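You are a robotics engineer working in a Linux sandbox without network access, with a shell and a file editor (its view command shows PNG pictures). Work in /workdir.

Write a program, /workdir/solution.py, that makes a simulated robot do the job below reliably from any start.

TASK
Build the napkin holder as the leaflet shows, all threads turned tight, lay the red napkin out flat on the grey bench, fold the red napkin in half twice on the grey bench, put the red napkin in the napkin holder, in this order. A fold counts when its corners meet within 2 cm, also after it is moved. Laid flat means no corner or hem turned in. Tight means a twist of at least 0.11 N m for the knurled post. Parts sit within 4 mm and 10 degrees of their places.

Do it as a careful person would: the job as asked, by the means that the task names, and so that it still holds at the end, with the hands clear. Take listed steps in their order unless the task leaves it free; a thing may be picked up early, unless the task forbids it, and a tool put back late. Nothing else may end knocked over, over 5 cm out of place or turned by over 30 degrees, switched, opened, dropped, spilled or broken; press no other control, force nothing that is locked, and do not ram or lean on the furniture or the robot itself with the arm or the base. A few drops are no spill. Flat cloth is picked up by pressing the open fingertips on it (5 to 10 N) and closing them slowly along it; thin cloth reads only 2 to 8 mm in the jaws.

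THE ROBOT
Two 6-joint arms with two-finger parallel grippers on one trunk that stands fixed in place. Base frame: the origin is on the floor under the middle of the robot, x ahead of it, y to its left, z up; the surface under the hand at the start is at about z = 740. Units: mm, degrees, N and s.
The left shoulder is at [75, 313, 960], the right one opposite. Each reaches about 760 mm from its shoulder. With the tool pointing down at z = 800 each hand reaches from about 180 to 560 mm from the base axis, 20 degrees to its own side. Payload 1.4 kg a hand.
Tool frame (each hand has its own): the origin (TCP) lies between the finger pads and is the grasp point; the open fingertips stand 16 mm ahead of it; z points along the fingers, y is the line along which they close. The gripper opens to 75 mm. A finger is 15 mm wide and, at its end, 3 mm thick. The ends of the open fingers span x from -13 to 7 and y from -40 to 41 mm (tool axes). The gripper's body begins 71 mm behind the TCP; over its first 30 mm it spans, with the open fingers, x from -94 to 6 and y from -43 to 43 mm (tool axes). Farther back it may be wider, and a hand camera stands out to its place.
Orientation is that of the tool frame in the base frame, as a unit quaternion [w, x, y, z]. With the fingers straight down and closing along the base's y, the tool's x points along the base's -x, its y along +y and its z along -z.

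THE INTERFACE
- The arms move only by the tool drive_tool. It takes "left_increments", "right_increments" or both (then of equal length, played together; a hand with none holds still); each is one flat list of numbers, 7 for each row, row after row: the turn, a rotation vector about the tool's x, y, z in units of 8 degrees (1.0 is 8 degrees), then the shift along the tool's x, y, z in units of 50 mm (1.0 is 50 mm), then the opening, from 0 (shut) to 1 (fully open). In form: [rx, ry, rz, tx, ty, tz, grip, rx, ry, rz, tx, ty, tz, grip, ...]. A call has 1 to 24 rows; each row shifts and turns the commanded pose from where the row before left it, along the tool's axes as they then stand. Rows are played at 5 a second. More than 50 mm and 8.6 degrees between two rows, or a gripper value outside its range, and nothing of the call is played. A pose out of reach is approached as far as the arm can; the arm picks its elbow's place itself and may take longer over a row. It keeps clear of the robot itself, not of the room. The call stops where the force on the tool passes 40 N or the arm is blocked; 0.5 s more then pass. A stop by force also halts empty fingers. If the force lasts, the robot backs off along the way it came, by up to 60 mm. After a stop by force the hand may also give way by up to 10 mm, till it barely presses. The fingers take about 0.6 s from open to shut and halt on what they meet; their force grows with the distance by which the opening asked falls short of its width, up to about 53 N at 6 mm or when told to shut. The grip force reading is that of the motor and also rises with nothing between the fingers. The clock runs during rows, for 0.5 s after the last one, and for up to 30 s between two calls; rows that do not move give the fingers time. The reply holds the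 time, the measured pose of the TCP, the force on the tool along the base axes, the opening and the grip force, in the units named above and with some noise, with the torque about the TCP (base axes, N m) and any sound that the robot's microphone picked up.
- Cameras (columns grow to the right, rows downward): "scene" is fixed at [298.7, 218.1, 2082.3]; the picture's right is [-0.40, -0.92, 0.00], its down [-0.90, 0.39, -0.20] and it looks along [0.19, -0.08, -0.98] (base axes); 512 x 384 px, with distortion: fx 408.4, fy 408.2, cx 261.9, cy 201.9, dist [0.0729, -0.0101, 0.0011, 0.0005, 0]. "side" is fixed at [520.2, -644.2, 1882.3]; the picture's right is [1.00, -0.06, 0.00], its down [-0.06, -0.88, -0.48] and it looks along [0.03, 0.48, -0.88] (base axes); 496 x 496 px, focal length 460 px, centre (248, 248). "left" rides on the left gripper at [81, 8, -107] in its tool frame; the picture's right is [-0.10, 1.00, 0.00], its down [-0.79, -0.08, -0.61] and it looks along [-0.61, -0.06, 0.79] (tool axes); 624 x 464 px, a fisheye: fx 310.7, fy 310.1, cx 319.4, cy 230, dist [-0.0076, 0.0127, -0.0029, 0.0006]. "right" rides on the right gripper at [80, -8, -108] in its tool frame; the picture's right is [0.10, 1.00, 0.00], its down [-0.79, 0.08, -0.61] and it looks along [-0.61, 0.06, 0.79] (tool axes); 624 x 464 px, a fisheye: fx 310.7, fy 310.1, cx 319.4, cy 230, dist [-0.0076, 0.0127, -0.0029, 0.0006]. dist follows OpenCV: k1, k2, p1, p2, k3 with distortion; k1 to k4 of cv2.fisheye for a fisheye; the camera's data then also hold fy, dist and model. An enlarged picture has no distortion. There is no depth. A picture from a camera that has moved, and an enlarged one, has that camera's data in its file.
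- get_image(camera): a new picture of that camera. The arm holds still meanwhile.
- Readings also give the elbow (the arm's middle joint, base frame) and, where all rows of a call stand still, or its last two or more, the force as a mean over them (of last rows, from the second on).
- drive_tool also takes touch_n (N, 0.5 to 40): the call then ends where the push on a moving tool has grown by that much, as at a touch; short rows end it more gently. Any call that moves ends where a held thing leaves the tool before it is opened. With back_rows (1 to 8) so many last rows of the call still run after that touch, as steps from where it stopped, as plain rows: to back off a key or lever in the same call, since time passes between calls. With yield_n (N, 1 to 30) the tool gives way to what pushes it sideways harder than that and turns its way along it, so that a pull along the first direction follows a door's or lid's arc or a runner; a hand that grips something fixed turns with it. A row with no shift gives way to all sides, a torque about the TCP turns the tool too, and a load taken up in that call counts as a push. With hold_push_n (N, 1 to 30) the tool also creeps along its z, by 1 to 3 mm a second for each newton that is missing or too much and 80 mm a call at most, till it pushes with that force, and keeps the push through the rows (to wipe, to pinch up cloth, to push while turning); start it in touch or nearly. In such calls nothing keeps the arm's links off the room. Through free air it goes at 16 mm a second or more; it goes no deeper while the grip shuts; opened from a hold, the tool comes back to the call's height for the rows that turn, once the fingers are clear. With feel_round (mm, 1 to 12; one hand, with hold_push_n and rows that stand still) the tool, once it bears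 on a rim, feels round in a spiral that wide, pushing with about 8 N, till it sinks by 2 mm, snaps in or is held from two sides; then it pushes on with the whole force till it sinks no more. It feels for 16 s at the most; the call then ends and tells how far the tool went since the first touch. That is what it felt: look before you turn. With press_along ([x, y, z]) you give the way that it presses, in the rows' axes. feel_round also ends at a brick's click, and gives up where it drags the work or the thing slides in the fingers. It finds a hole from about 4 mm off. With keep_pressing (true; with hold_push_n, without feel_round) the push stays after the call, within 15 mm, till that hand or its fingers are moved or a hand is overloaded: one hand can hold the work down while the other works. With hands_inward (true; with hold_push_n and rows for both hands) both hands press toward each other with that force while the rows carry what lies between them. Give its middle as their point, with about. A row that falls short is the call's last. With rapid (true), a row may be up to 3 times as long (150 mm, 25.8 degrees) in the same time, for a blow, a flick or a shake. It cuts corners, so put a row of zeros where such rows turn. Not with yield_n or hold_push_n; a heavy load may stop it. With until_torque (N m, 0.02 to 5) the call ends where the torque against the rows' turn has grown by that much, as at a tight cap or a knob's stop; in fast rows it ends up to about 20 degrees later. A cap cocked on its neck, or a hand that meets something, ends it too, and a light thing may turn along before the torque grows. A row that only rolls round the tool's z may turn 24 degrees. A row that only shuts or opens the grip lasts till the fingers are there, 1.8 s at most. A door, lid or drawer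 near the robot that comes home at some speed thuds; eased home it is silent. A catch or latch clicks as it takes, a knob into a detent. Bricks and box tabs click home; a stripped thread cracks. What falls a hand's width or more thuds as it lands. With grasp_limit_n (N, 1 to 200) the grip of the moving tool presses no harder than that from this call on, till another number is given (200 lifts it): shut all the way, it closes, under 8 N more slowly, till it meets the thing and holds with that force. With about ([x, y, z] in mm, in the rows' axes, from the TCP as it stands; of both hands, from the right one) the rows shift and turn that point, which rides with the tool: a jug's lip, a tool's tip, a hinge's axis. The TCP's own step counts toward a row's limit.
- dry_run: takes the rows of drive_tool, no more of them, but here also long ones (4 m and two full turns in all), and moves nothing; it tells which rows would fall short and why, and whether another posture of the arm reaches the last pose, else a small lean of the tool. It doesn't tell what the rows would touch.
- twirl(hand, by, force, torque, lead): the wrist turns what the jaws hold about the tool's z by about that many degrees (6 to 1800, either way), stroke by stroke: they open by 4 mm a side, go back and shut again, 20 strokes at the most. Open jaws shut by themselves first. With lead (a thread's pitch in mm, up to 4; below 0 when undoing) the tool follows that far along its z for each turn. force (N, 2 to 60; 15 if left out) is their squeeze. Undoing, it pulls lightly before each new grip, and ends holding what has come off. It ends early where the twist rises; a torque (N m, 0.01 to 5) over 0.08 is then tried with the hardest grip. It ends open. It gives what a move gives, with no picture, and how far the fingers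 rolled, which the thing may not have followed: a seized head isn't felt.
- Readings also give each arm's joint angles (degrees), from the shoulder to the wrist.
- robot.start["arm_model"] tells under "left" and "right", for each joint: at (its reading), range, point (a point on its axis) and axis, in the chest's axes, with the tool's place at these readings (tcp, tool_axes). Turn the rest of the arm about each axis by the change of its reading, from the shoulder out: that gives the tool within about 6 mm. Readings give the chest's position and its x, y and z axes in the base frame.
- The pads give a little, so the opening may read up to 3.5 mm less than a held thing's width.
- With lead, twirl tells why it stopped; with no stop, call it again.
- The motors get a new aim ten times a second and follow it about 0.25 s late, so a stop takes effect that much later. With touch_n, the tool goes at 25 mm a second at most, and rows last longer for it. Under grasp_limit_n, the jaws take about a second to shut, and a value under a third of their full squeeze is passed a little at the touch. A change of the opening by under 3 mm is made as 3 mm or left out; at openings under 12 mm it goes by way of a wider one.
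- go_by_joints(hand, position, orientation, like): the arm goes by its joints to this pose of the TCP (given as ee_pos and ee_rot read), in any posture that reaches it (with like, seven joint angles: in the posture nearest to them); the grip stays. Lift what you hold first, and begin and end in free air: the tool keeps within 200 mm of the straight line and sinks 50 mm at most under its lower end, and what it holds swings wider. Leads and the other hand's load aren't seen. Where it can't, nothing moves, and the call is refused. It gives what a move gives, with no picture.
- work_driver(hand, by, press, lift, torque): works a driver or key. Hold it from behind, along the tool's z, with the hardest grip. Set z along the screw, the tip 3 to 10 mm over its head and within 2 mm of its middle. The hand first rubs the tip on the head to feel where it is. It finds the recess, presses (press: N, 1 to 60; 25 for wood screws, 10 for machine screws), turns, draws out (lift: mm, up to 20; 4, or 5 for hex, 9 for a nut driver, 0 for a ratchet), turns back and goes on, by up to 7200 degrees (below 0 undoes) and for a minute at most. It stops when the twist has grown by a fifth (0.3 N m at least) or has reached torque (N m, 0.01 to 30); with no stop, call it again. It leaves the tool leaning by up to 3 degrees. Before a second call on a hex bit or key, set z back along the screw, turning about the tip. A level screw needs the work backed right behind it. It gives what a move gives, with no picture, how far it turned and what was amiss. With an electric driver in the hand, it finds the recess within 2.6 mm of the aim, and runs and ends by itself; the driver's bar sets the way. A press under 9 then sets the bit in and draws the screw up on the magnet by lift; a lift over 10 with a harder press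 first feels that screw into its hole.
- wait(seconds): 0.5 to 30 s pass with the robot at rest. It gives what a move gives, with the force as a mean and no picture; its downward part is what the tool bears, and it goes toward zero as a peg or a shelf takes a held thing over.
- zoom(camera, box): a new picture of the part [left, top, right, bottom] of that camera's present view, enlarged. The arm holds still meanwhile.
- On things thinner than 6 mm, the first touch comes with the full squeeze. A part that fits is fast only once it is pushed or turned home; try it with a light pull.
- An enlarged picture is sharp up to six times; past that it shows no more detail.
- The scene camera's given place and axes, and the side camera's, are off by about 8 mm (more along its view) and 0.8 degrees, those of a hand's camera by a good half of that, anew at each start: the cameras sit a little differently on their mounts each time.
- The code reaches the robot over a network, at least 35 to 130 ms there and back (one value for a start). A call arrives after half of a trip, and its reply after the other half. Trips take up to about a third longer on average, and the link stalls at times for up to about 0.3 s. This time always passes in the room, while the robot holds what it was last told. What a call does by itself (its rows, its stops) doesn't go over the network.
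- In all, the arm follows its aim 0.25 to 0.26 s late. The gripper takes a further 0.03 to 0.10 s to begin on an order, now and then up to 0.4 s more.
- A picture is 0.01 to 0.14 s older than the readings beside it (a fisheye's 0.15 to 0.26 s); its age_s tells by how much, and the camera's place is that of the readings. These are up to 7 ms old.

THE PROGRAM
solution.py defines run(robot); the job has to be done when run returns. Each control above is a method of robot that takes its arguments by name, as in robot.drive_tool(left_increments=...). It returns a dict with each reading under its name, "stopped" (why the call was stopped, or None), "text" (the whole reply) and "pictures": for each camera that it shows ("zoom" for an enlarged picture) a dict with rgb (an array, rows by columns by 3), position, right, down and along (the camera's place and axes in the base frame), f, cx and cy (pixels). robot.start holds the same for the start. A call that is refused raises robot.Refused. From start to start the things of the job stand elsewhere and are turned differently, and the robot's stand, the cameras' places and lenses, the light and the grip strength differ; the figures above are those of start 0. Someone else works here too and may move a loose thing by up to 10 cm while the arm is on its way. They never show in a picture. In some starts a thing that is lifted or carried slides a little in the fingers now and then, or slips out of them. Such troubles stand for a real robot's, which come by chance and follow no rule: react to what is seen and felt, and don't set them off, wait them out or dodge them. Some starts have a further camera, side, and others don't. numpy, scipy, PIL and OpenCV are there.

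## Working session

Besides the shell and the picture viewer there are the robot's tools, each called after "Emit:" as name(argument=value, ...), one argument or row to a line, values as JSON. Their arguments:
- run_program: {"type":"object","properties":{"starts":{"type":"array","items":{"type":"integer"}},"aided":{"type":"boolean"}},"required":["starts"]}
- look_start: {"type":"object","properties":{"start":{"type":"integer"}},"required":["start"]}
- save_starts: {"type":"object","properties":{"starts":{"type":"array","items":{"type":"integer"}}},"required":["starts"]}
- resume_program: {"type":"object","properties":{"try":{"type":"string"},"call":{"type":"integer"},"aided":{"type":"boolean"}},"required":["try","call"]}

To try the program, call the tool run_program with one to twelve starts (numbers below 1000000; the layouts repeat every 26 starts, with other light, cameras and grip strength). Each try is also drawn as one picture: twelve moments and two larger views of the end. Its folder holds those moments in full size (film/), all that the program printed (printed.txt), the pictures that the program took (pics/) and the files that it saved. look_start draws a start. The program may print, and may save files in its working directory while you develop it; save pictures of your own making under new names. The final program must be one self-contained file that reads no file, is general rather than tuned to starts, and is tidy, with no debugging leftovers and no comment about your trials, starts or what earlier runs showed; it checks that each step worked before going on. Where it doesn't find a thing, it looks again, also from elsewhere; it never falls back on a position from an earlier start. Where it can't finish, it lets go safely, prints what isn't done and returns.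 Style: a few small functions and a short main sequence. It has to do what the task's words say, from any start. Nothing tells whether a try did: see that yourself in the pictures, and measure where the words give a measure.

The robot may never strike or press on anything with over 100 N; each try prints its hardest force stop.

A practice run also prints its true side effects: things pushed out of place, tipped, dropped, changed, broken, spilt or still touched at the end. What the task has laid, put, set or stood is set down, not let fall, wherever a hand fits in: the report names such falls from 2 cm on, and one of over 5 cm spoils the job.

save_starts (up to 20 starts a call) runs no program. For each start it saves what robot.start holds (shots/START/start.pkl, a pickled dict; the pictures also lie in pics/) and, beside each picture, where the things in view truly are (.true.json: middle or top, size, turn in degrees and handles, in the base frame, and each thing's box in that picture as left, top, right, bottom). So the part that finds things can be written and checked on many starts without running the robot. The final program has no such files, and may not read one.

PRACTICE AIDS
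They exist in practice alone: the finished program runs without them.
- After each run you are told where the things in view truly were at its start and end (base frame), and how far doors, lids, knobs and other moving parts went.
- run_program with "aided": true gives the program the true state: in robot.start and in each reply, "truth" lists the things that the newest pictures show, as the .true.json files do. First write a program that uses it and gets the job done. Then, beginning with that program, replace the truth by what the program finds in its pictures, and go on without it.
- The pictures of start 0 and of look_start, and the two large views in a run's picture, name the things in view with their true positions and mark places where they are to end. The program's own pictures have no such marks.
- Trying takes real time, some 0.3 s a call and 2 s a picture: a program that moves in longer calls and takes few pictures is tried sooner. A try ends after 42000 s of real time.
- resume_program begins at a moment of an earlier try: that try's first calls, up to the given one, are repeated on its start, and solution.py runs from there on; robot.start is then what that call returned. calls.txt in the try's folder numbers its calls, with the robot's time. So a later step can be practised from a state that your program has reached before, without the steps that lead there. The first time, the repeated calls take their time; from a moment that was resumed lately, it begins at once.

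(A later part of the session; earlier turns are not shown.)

```bash
cd /workdir && wc -l src/*.py tests/*.py dev/*.py && ls runs | tail -20
```

```text
   234 src/a_geometry.py
   165 src/a_vision.py
    64 src/a_zshapes.py
   192 src/b_robot.py
   178 src/c_plan.py
   205 src/d_survey.py
   326 src/e_parts.py
   623 src/f_assemble.py
    53 src/g_cloth.py
   126 src/h_handling.py
    73 src/i_drape.py
    35 tests/air1.py
     6 tests/asm1.py
    10 tests/asm2.py
    30 tests/calib.py
    22 tests/close.py
    34 tests/cloth0.py
    26 tests/cloth1.py
    10 tests/cloth2.py
    52 tests/cloth3.py
    62 tests/common.py
   131 tests/common_old.py
    17 tests/dry1.py
    27 tests/dry2.py
    18 tests/dry3.py
     9 tests/find1.py
    45 tests/flat1.py
    13 tests/flat2.py
    13 tests/flat3.py
    19 tests/flat4.py
    20 tests/fling1.py
    31 tests/fold1.py
    23 tests/fold2.py
    14 tests/fold3.py
    20 tests/hang.py
    11 tests/look3.py
    31 tests/pinch1.py
    10 tests/pinch2.py
    17 tests/shake1.py
    10 tests/survey.py
     9 dev/blk.py
     9 dev/c2.py
     7 dev/c3.py
    12 dev/clut.py
    16 dev/coarse.py
   118 dev/devtail.py
    32 dev/dims.py
    10 dev/drags.py
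    18 dev/drapes.py
    12 dev/drift.py
    12 dev/f2.py
    29 dev/feas.py
    31 dev/fingers.py
    17 dev/h2.py
    21 dev/h3.py
    26 dev/holder.py
    17 dev/kin0.py
    36 dev/kin1.py
    26 dev/layouts.py
  2239 dev/lib.py
    16 dev/mont.py
    24 dev/moves.py
     4 dev/pick.py
     8 dev/plans.py
    15 dev/plates.py
    16 dev/railfail.py
    28 dev/railseat.py
    10 dev/railt.py
    10 dev/s7.py
    17 dev/s8.py
     7 dev/s9.py
    39 dev/seats.py
     3 dev/short.py
     8 dev/show.py
     7 dev/size.py
    13 dev/snaps.py
    20 dev/spots.py
    27 dev/stiff.py
     3 dev/sub.py
    29 dev/swings.py
    10 dev/t1.py
     4 dev/tail.py
    78 dev/util.py
    13 dev/vc.py
    12 dev/when.py
     4 dev/zoomcheck.py
  6127 total
054_start8
055_start11
055_start14
055_start15
055_start16
055_start19
055_start21
055_start23
055_start25
055_start7
055_start8
056_start15
057_start11
057_start14
057_start16
057_start19
057_start21
057_start24
057_start7
057_start8
```

```bash
cd /workdir && cat tests/asm1.py tests/asm2.py && python3 build.py tests/common.py tests/asm1.py && cat src/b_robot.py src/c_plan.py src/h_handling.py
```

```text
@guard
def run(robot):
    room = surveyed(robot); rig = room.rig
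    park(room, *rig.hands); find_clutter(room)
    build_holder(room)
    park(room, *rig.hands); checkpoint(room, 'built'); clock(room, 'built'); say('built', rig.robot.n, round(rig.reply['time']))
import os
CK = eval(open('/workdir/ck.txt').read())
@guard
def run(robot):
    room, _ = restore(robot, *CK); relink(room); rig = room.rig
    for part in room.parts:
        if not part.fast:
            persist(room, f"fit a {part.kind.name}", lambda: fit_step(room, part), lambda: find_again(room, part), 3)
            clock(room, part.kind.name)
    park(room, *rig.hands); checkpoint(room, 'built'); say('built', rig.robot.n, round(rig.reply['time']))


# ---------------------------------------------------------------- moving the arms

JAW_SPAN = 75.0
JOINT_STIFFNESS = np.array([1.2, 1.2, 1.2, 0.3, 0.2, 0.2])  # N m per degree
FLEX = 0.35  # mm per N by which the arm bends beyond its motors


class Hand:
    """One arm. Poses are true ones: the motors' readings corrected by `offsets` and `base`."""

    def __init__(self, rig, name, side):
        self.rig, self.name, self.side = rig, name, side
        self.offsets, self.base = np.zeros(6), np.zeros(3)
        self.update(rig.robot.start)
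        self.command = self.read.copy()
        self.opening = self.width
        self.mount = inv(self.read) @ View(rig.robot.start["pictures"][name]).pose
        self.part = self.grip = self.grasp = None

    def update(self, reply):
        w, x, y, z = reply[self.name + "_ee_rot"]
        self.read = pose(reply[self.name + "_ee_pos"], Rotation.from_quat([x, y, z, w]).as_matrix())
        self.width = reply[self.name + "_grip_width"]
        self.force = np.array(reply.get(self.name + "_mean force", reply[self.name + "_wrist_force"]))

    def true(self, read):
        q = inverse(self.side, read)
        return moved(forward(self.side, q + self.offsets) @ inv(forward(self.side, q)) @ read, self.base)

    def motors(self, tool):
        """What the motors read at one or many true poses."""
        q = self.joints(tool)
        return forward(self.side, q) @ inv(forward(self.side, q + self.offsets)) @ moved(tool, -self.base)

    def joints(self, tools):
        """Motor angles for one or many true poses."""
        tools = np.array(tools)
        tools[..., :3, 3] -= self.base
        return inverse(self.side, tools) - self.offsets

    def slack(self, tools):
        return joint_slack(self.joints(tools))

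    @property
    def pose(self):
        return self.true(self.read)

    @property
    def aim(self):
        return self.true(self.command)

    def line(self, goal, step=45.0, start=None):
        """Poses along the straight way to the goal."""
        start = self.aim if start is None else start
        length, angle = apart(start, goal)
        count = int(max(1, np.ceil(length / step), np.ceil(angle / 7.5)))
        return [blend(start, goal, (i + 1) / count) for i in range(count)]

    def arc(self, goal, start=None):
        """Poses along the way on which all joints turn evenly."""
        start = self.aim if start is None else start
        q0, q1 = self.joints(start), self.joints(goal)
        count = max(2, int(np.abs(q1 - q0).max() / 7))
        while True:
            path = [moved(forward(self.side, q + self.offsets), self.base) for q in np.linspace(q0, q1, count + 1)]
            steps = np.array([apart(a, b) for a, b in zip(path, path[1:])]).max(0) / [45, 7.5]
            if steps.max() <= 1:
                return path[1:]
            count = max(count + 1, int(count * steps.max()))

    def rows(self, path):
        """Turn (pose, opening) pairs into increments, and advance the commanded pose."""
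        out = []
        for goal, opening in path:
            if self.slack(goal) < -8:
                raise Mishap(f"the {self.name} hand cannot reach {at(goal).round()}")
            command = self.motors(goal)
            step = untwist(inv(self.command) @ command)
            out += [*(step[3:] / 8), *(step[:3] / 50), np.clip(opening / JAW_SPAN, 0, 1)]
            self.command, self.opening = command, opening
        return [float(v) for v in out]

    def follow(self, poses, opening=None, **options):
        opening = self.opening if opening is None else opening
        return self.rig.drive({self: [(p, opening) for p in poses]}, **options)

    def go(self, goal, step=45.0, opening=None, **options):
        return self.follow(self.line(goal, step), opening, **options)

    def nudge(self, by, step=45.0, **options):
        return self.go(moved(self.aim, by), step, **options)

    def jaws(self, opening, **options):
        """Set the opening and give the fingers time."""
        self.follow([self.aim] * 2, opening, **options)
        return self.width

    def settle(self, goal, within=1.0, tries=5):
        return self.rig.settle({self: goal}, within, tries)

    def corrected(self, goal, gain=0.8, most=18.0):
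        """The aim that should bring the soft joints from where they rest to the goal."""
        q = self.joints(self.aim) + gain * (self.joints(goal) - self.joints(self.pose))
        aim = moved(forward(self.side, q + self.offsets), self.base) if joint_slack(q) > 0 else goal
        return aim if apart(aim, goal)[0] < most else goal

    def pushing(self, tool, force, point=(0, 0, 0)):
        """The aim that makes the soft joints bear on something at this pose with a force at a point of the tool."""
        q = self.joints(tool) + self.offsets
        ways = [carry(forward(self.side, q + 0.01 * e) - forward(self.side, q), point) for e in np.eye(6)]
        torques = np.array(ways) @ force / np.radians(0.01) / 1000
        return moved(forward(self.side, q + torques / JOINT_STIFFNESS), self.base)

    def picture(self):
        return self.mounted(self.rig.picture(self.name))

    def mounted(self, view):
        view.hand, view.tool, view.width = self, self.pose, self.width
        view.pose = view.tool @ self.mount
        return view


class Rig:
    """The robot with both hands and its cameras."""

    def __init__(self, robot):
        self.robot = robot
        self.left, self.right = Hand(self, "left", 1), Hand(self, "right", -1)
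        self.hands = (self.left, self.right)
        self.scene_pose = View(robot.start["pictures"]["scene"]).pose
        self.heard = ""

    def other(self, hand):
        return self.left if hand is self.right else self.right

    def update(self, reply):
        for hand in self.hands:
            hand.update(reply)
            if hand.part is not None:
                hand.part.pose = hand.pose @ hand.grasp
        self.reply = reply
        self.heard += reply.get("heard") or ""
        return reply

    def drive(self, paths, **options):
        """Play (pose, opening) pairs for one or both hands; returns why they were cut short, if they were."""
        count = max(len(path) for path in paths.values())
        paths = {hand: [(hand.aim, None)] + path + path[-1:] * (count - len(path)) for hand, path in paths.items()}
        longest = np.array([47.0, 8.1]) * (3 if options.get("rapid") else 1)
        cuts = np.max([[np.ceil(apart(a, b) / longest + 1e-6).max() for (a, _), (b, _) in zip(path, path[1:])] for path in paths.values()], 0)
        paths = {hand: [(blend(a, b, (i + 1) / n), opening) for (a, _), (b, opening), n in zip(path, path[1:], cuts) for i in range(int(n))]
                 for hand, path in paths.items()}
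        for first in range(0, int(cuts.sum()), 24):
            rows = {hand.name + "_increments": hand.rows(path[first:first + 24]) for hand, path in paths.items()}
            reply = self.update(self.robot.drive_tool(**rows, **options))
            short = [hand for hand in paths if hand.name + " hand out of reach" in reply["text"]]
            for hand in paths if reply["stopped"] else short:
                hand.command = hand.read.copy()
            if reply["stopped"] or short:
                return reply["stopped"] or "out of reach"
        return None

    def settle(self, goals, within=1.0, tries=5):
        """Correct the aims till the hands rest at their goals."""
        for _ in range(tries):
            off = {hand: goal for hand, goal in goals.items()
                   if np.any(np.array(apart(hand.pose, goal)) > [within, 0.5 * within])}
            if not off:
                break
            self.drive({hand: [(p, hand.opening) for p in hand.line(hand.corrected(goal))] for hand, goal in off.items()})

    def picture(self, camera):
        return View(self.robot.get_image(camera=camera)["pictures"][camera])

    def overview(self):
        view = self.picture("scene")
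        view.pose = self.scene_pose
        return view

    def zoom(self, view, points, least=80):
        """An enlarged picture of the part of a view that holds the points."""
        pixels = np.clip(view.project(points), 0, view.size)
        half = np.maximum(np.ptp(pixels, axis=0) / 2 + 6, least / 2 * view.size / view.size.max())
        half = np.minimum(half, view.size / 2)
        middle = np.clip((pixels.min(0) + pixels.max(0)) / 2, half, view.size - half)
        corners = [int(round(v)) for v in np.r_[middle - half, middle + half]]
        camera = view.hand.name if view.hand else "scene"
        near = View(self.robot.zoom(camera=camera, box=corners)["pictures"]["zoom"])
        near.pose, near.hand, near.tool, near.width = view.pose, view.hand, view.tool, view.width
        return near


# ---------------------------------------------------------------- the room, and ways through it

TRUNK = [Block(shift(0, 0, 822), (148, 420, 22), 21), Block(shift(0, 0, 1000), (0, 0, 600), 45)]
TRUNK += [Block(shift(60, y, 900), (0, 0, 80), 68) for y in (-300, 300)]


class Room:
    """What is known of the bench and the things on it."""

    def __init__(self, robot):
        self.rig = Rig(robot)
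        self.bench = self.holder = self.board = None
        self.parts, self.heap, self.clutter = [], [], []
        self.mishaps, self.chance = 0, np.random.default_rng(0)

    def whims(self, shape):
        """Random additions to the scores of plans, so that after mishaps other plans get their turn."""
        return self.chance.normal(0, min(self.mishaps, 4), shape)

    def fixtures(self):
        """The bench, and walls that may stand beside and behind it."""
        x, y = BENCH_SIZE / 2
        return [Block(self.bench @ shift(z=-200), (x, y, 200)), Block(self.bench @ shift(y=y + 215), (2000, 200, 2000)),
                Block(self.bench @ shift(x=x + 200), (200, 2000, 2000))]

    def obstacles(self, without=()):
        blocks = self.fixtures() + self.heap + self.clutter
        if self.holder is not None:
            blocks += [Block(self.holder, (HOLDER_HALF, HOLDER_HALF, HOLDER_TOP)), Block(self.board, (*BOARD_HALF, BOARD_TOP))]
            blocks += [capsule(*carry(self.board, [(x, y, 5), (x, y, 24)]), 8) for x in (-35, 35) for y in (-22, 140)]
            blocks += [capsule(*carry(self.holder, [(x, y, 5), (x, y, SOCKET_TOP - 6)]), 7)
                       for x in (-SOCKET_X, SOCKET_X) for y in (-SOCKET_Y, SOCKET_Y)]
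            blocks += [Block(self.holder @ shift(y=SLOT_Y), (39, 6, SLOT_TOP)), Block(self.board @ shift(y=-128), (24, 7, 22))]
            blocks += [Block(self.holder @ shift(x, STUD_Y), (0, 0, STUD_TOP - 3), 3) for x in (-STUD_X, STUD_X)]
            blocks += [Block(self.board @ shift(x, -75), (0, 0, 16), 3) for x in (-41, 41)]
        for part in self.parts:
            if part not in without and part.pose is not None:
                blocks += part.blocks()
        return blocks

    def clearance(self, hand, tools, width=None, without=(), other=None, load=True):
        """For each tool pose, the least distance from the hand and its load to anything else."""
        tools = np.asarray(tools).reshape(-1, 4, 4)
        balls = hand_balls(hand.opening if width is None else width)
        if hand.part is not None and load:
            balls = np.r_[balls, place_balls(hand.grasp, hand.part.balls)]
        points, least = place_balls(tools, balls)[..., :3], trunk_gap(hand, tools, balls)
        for block in self.obstacles([*without, hand.part]):
            near = norm(tools[:, :3, 3] - block.centre) < block.reach + 340
            if near.any():
                least[near] = np.minimum(least[near], (block.distance(points[near]) - balls[:, 3]).min(1))
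        partner = self.rig.other(hand)
        if other is not False:
            theirs = arm_balls(partner, partner.aim if other is None else other) + [0, 0, 0, 20]
            theirs = theirs[theirs[:, 3] > 29]
            least = np.minimum(least, (norm(points[:, balls[:, 3] > 9, None] - theirs[:, :3])
                                       - balls[balls[:, 3] > 9, 3:] - theirs[:, 3]).min((1, 2)))
        return least


def place_balls(poses, balls):
    """Balls carried by one or many poses."""
    centres = balls[:, :3] @ np.swapaxes(poses[..., :3, :3], -1, -2) + poses[..., None, :3, 3]
    return np.concatenate([centres, np.broadcast_to(balls[:, 3:], (*centres.shape[:-1], 1))], -1)


def trunk_gap(hand, tools, balls):
    """The room left to the robot's own trunk, which it keeps clear of by its motors' readings."""
    points = place_balls(hand.motors(tools), balls)[..., :3]
    return np.min([block.distance(points) - balls[:, 3] for block in TRUNK], (0, -1))


def ball_gap(a, b):
    """The least distance from one or many sets of balls to another."""
    return (norm(a[..., None, :3] - b[:, :3]) - a[..., None, 3] - b[:, 3]).min((-1, -2))


def arm_balls(hand, tool, width=None):
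    upper, fore, wrist, _ = arm_frames(hand.side, hand.joints(tool))
    links = np.r_[np.linspace(at(upper), at(fore), 5), np.linspace(at(fore), at(wrist), 5)]
    return np.r_[place_balls(tool, hand_balls(hand.opening if width is None else width)), np.c_[links, np.full(10, 64.0)]]


def route(room, hand, goal, margin):
    """A free way through the air to the goal, as poses."""
    start = hand.aim
    ends = room.clearance(hand, [start, goal])
    best, best_gap = None, -np.inf
    aside, chance = hand.side * 110 * Y + 40 * Z, room.chance
    ways = [(0, 0, 0), (50 * Z, 50 * Z, 0), (0, 90 * Z, 0), (90 * Z, 0, 0), (110 * Z, 110 * Z, 0), (0, aside, 0), (aside, 0, 0), (aside, aside, 0),
            (-80 * start[:3, 2], 0, 0), (0, -80 * goal[:3, 2], 0), (-80 * start[:3, 2], -80 * goal[:3, 2], 0), (60 * Z, 60 * Z, 1), (0, 0, 1)]
    ways += [(chance.normal(aside / 3, 60) * (i % 3 != 0), chance.normal(aside / 3, 60) * (i % 3 != 1), i % 2) for i in range(90)]
    for leave, arrive, by_home in ways:
        stops = [moved(start, leave), *[rest_pose(hand)] * by_home, moved(goal, arrive)]
        if np.any(hand.slack(stops) < np.minimum(0.5, hand.slack([start, *[start] * by_home, goal]) - 0.1)):
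            continue
        path = hand.line(stops[0]) if np.any(leave) else []
        for a, b in zip(stops, stops[1:]):
            path += hand.arc(b, a)
        path += hand.line(goal, start=stops[-1]) if np.any(arrive) else []
        dense = [blend(a, b, share) for a, b in zip([start] + path, path) for share in (0.5, 1.0)]
        gone = np.array([[apart(p, end)[0] for end in (start, goal)] for p in dense])
        wanted = np.minimum(margin, (ends - 2 + 0.15 * gone).min(1))
        gap = (room.clearance(hand, dense) - wanted).min()
        if gap > best_gap:
            best, best_gap = path, gap
        if gap >= 0:
            break
    if best_gap < 4 - margin:
        raise Mishap(f"no free way for the {hand.name} hand to {at(goal).round()}")
    return best


def travel(room, hand, goal, opening=None):
    """Move a hand through the air; where it is held up, it tries a wider way."""
    for margin in (12, 30, 50):
        path = route(room, hand, goal, margin)
        hand.follow(path + path[-1:], opening)
        if np.all(np.array(apart(hand.pose, goal)) < np.array((9, 2.2)) * (1 if margin == 12 else 1.6)):
            return
        hand.command = hand.read.copy()
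    raise Mishap(f"the {hand.name} hand is blocked")


def rest_pose(hand):
    return shift(290, 340 * hand.side, 960) @ DOWN


def park_pose(room, hand):
    """A pose far to the hand's own side, clear of the walls."""
    for y, yaw in ((470, 30), (470, 0), (445, 0), (420, 0), (395, 0), (370, 0)):
        tool = shift(200, y * hand.side, 980) @ turn(Z, yaw * hand.side) @ DOWN
        balls = place_balls(tool, hand_balls(JAW_SPAN))
        if min((wall.distance(balls[:, :3]) - balls[:, 3]).min() for wall in room.fixtures()) > 20:
            break
    return tool


def park(room, *hands):
    """Move hands out of the scene camera's way."""
    for hand in hands:
        if apart(hand.aim, park_pose(room, hand))[0] > 15:
            travel(room, hand, park_pose(room, hand))


def attitudes(tilts=(0, 15, 30, 45), step=15):
    """Tool orientations that lean from straight down by the given angles."""
    leans = [np.eye(4)] * (0 in tilts) + [turn(turn(Z, a)[:3, 0], t) for t in tilts if t for a in range(0, 360, 30)]
    return np.array([lean @ turn(Z, yaw) @ DOWN for lean in leans for yaw in range(0, 360, step)])


ATTITUDES = attitudes((0, 15, 30, 45, 60, 75))


def lookouts(room, hand, point, distances, lowest=850.0, gaze=(-0.3, 0, 1)):
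    """Free, reachable tool poses whose camera has the point in the open part of its picture."""
    tools = np.concatenate([ATTITUDES] * len(distances))
    sight = np.repeat(distances, len(ATTITUDES))[:, None] * unit(gaze) + at(hand.mount)
    tools[:, :3, 3] = point - np.einsum("nij,nj->ni", tools[:, :3, :3], sight)
    tools = tools[(hand.slack(tools) > 5) & (tools[:, 2, 3] > lowest)]
    return tools[room.clearance(hand, tools, JAW_SPAN if hand.part is None else None) > 25] if len(tools) else tools


def gaze_of(hand, tools, point):
    return unit(point - (tools @ hand.mount)[..., :3, 3])


def look_at(room, hand, point, distance, along=-Z, lowest=850.0):
    """Move a hand's camera so that it sees the point along about the given direction."""
    for stretch in (1.0, 1.3, 1.7, 2.3):
        tools = lookouts(room, hand, point, [distance * stretch], lowest)
        if len(tools):
            effort = np.abs(hand.joints(tools) - hand.joints(hand.aim)).sum(1)
            travel(room, hand, tools[np.argmax(gaze_of(hand, tools, point) @ unit(along) - effort / 1500)])
            return hand.picture()
    raise Mishap(f"the {hand.name} hand cannot look at {point.round()}")


# ---------------------------------------------------------------- handling the napkin

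FINGER_END = 16.0
ARM_STIFFNESS = 0.55  # N per mm


def leaning(hand, point, pitch, wrist):
    """The tool pose at a point, leaning outward by `pitch`, with the last two joints at `wrist`."""
    local = turn(Y, -pitch) @ turn(X, hand.side * (wrist[0] + hand.offsets[4] - 90)) @ turn(Z, hand.side * (wrist[1] + hand.offsets[5])) @ DOWN
    reach, offset = point - hand.base - shoulder(hand.side), local[:3, :3] @ WRIST_IN_TOOL
    return pose(point, turn(Z, heading(reach) + np.degrees(np.arcsin(np.clip(offset[1] / norm(reach[:2]), -1, 1)))) @ local)


def pitch_of(hand, tool):
    q = hand.joints(tool) + hand.offsets
    return 180 - q[1:4].sum()


def upright(hand, point, wrist=None, pitch=0.0, slack=4.0):
    """The reachable tool pose at a point whose outward lean is nearest to `pitch`."""
    wrist = hand.joints(hand.aim)[4:] if wrist is None else wrist
    pitches = sorted(np.arange(-60, 140, 2.5), key=lambda p: abs(p - pitch))
    tools = np.array([leaning(hand, point, p, wrist) for p in pitches])
    room = hand.slack(tools)
    return tools[np.argmax(room >= min(slack, room.max()))]


def pinch_poses(hand, point, across):
    """Reachable tool poses that set both fingertips on a point of the bench, the most upright first."""
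    tools = np.array([shift(point[0], point[1], CLOTH_Z) @ turn(Z, heading(across) + yaw) @ turn(Y, lean) @ DOWN @ shift(z=-FINGER_END)
                      for lean in (0, -10, 10, -20, 20, -30, 30, -40, 40) for yaw in (-90, 90)])
    return tools[hand.slack(tools) > 3]


def pinch(room, hand, tool, opening=30.0, press=7.0, steps=5):
    """Press the open fingertips on the cloth and close them."""
    travel(room, hand, moved(tool, 45 * Z), opening)
    hand.go(moved(tool, 6 * Z), 20)
    hand.settle(moved(tool, 6 * Z), 2.0, 2)
    hand.nudge(-8 * Z, 8)
    aim = hand.aim
    widths = [opening] * 3 + list(np.linspace(opening, 0, steps + 1)[1:]) + [0] * 3
    room.rig.drive({hand: [(aim @ shift(0.05 * (i % 2)), w) for i, w in enumerate(widths)]}, hold_push_n=press)
    hand.command = hand.read @ shift(z=press / ARM_STIFFNESS)


def resync(*hands):
    for hand in hands:
        hand.command = hand.read.copy()


def sweep(rig, stops, step=30.0, **options):
    """Move hands together through poses, given as equally long lists."""
    paths = {hand: [] for hand in stops}
    last = {hand: hand.aim for hand in stops}
    for goals in zip(*stops.values()):
        count = max(len(hand.line(goal, step, last[hand])) for hand, goal in zip(stops, goals))
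        for hand, goal in zip(stops, goals):
            paths[hand] += [(blend(last[hand], goal, (i + 1) / count), hand.opening) for i in range(count)]
            last[hand] = goal
    return rig.drive(paths, **options)


def tow(rig, ways, wrists=None, pitch=0.0, step=30.0):
    """Carry pinched cloth along polygons, one for each hand; on the first leg the hands turn to `wrists` and `pitch`."""
    stops = {hand: np.r_[[at(hand.aim)], way] for hand, way in ways.items()}
    gone = np.r_[0, np.cumsum(np.max([norm(np.diff(way, axis=0)) for way in stops.values()], 0) + 1e-3)]
    marks = np.concatenate([np.linspace(a, b, int((b - a) / step) + 2)[1:] for a, b in zip(gone, gone[1:])])
    for hand, way in stops.items():
        points = np.stack([np.interp(marks, gone, c) for c in way.T], -1)
        first = np.r_[hand.joints(hand.aim)[4:], pitch_of(hand, hand.aim)]
        last = np.r_[wrists[hand] if wrists else first[:2], first[2] if pitch is None else pitch]
        angles = first + np.minimum(marks / gone[1], 1)[:, None] * (last - first)
        stops[hand] = [upright(hand, p, a[:2], a[2]) for p, a in zip(points, angles)]
    return sweep(rig, stops, step + 5)


def let_go(room, *hands, opening=30.0):
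    room.rig.drive({hand: [(hand.aim, opening)] * 2 + [(p, opening) for p in hand.line(upright(hand, at(hand.aim) + 70 * Z, pitch=pitch_of(hand, hand.aim)), 25)] for hand in hands})


NAPKIN = 360.0


def pinch_places(cloth, tip, opening):
    """(middle, closing direction) of the pinch nearest to a tip that has both fingertips on the cloth."""
    place, inward = tip[:2]
    across = np.array([-inward[1], inward[0]])
    spots = place + np.array([a * inward + b * across for a in range(6, 70, 2) for b in range(-20, 21, 2)])
    depth = np.minimum(*(cloth.read(cloth.depth, spots + s * opening / 2 * across) for s in (1, -1)))
    cost = norm(spots - place) + 1000 * (depth < 5)
    return spots[cost.argmin()], across


def stretch(rig, most, lag=11.0):
    """Move the hands apart till the cloth between them is taut; returns their distance."""
    way = unit((at(rig.left.aim) - at(rig.right.aim)) * [1, 1, 0])

    def spans():
        return [(at(a) - at(b)) @ way for a, b in ((rig.left.aim, rig.right.aim), (rig.left.pose, rig.right.pose))]

    def widen(by):
        sweep(rig, {hand: [moved(hand.aim, hand.side * by / 2 * way)] for hand in rig.hands}, 10)

    widen(8)
    rest_lag = np.subtract(*spans())
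    while spans()[0] < most:
        widen(min(24, most + 1 - spans()[0]))
        print('      stretch', np.round(spans(), 1), rig.left.force @ way, rig.right.force @ way, rig.left.width, rig.right.width)
        if np.subtract(*spans()) - rest_lag > lag:
            widen(spans()[1] - spans()[0])
            break
    return spans()[1]


SIDEWAYS = attitudes((45, 60, 75, 90, 105), 15)


def snatch_poses(room, hand, point, run_up=70.0):
    """Reachable, free tool poses that come at a point in the air from the side."""
    tools = SIDEWAYS.copy()
    tools[:, :3, 3] = point
    tools = tools[(hand.slack(tools) > 4) & (hand.slack(tools @ shift(z=-run_up)) > 3)]
    return tools[np.minimum(room.clearance(hand, tools, JAW_SPAN), room.clearance(hand, tools @ shift(z=-run_up), JAW_SPAN)) > 5]
```

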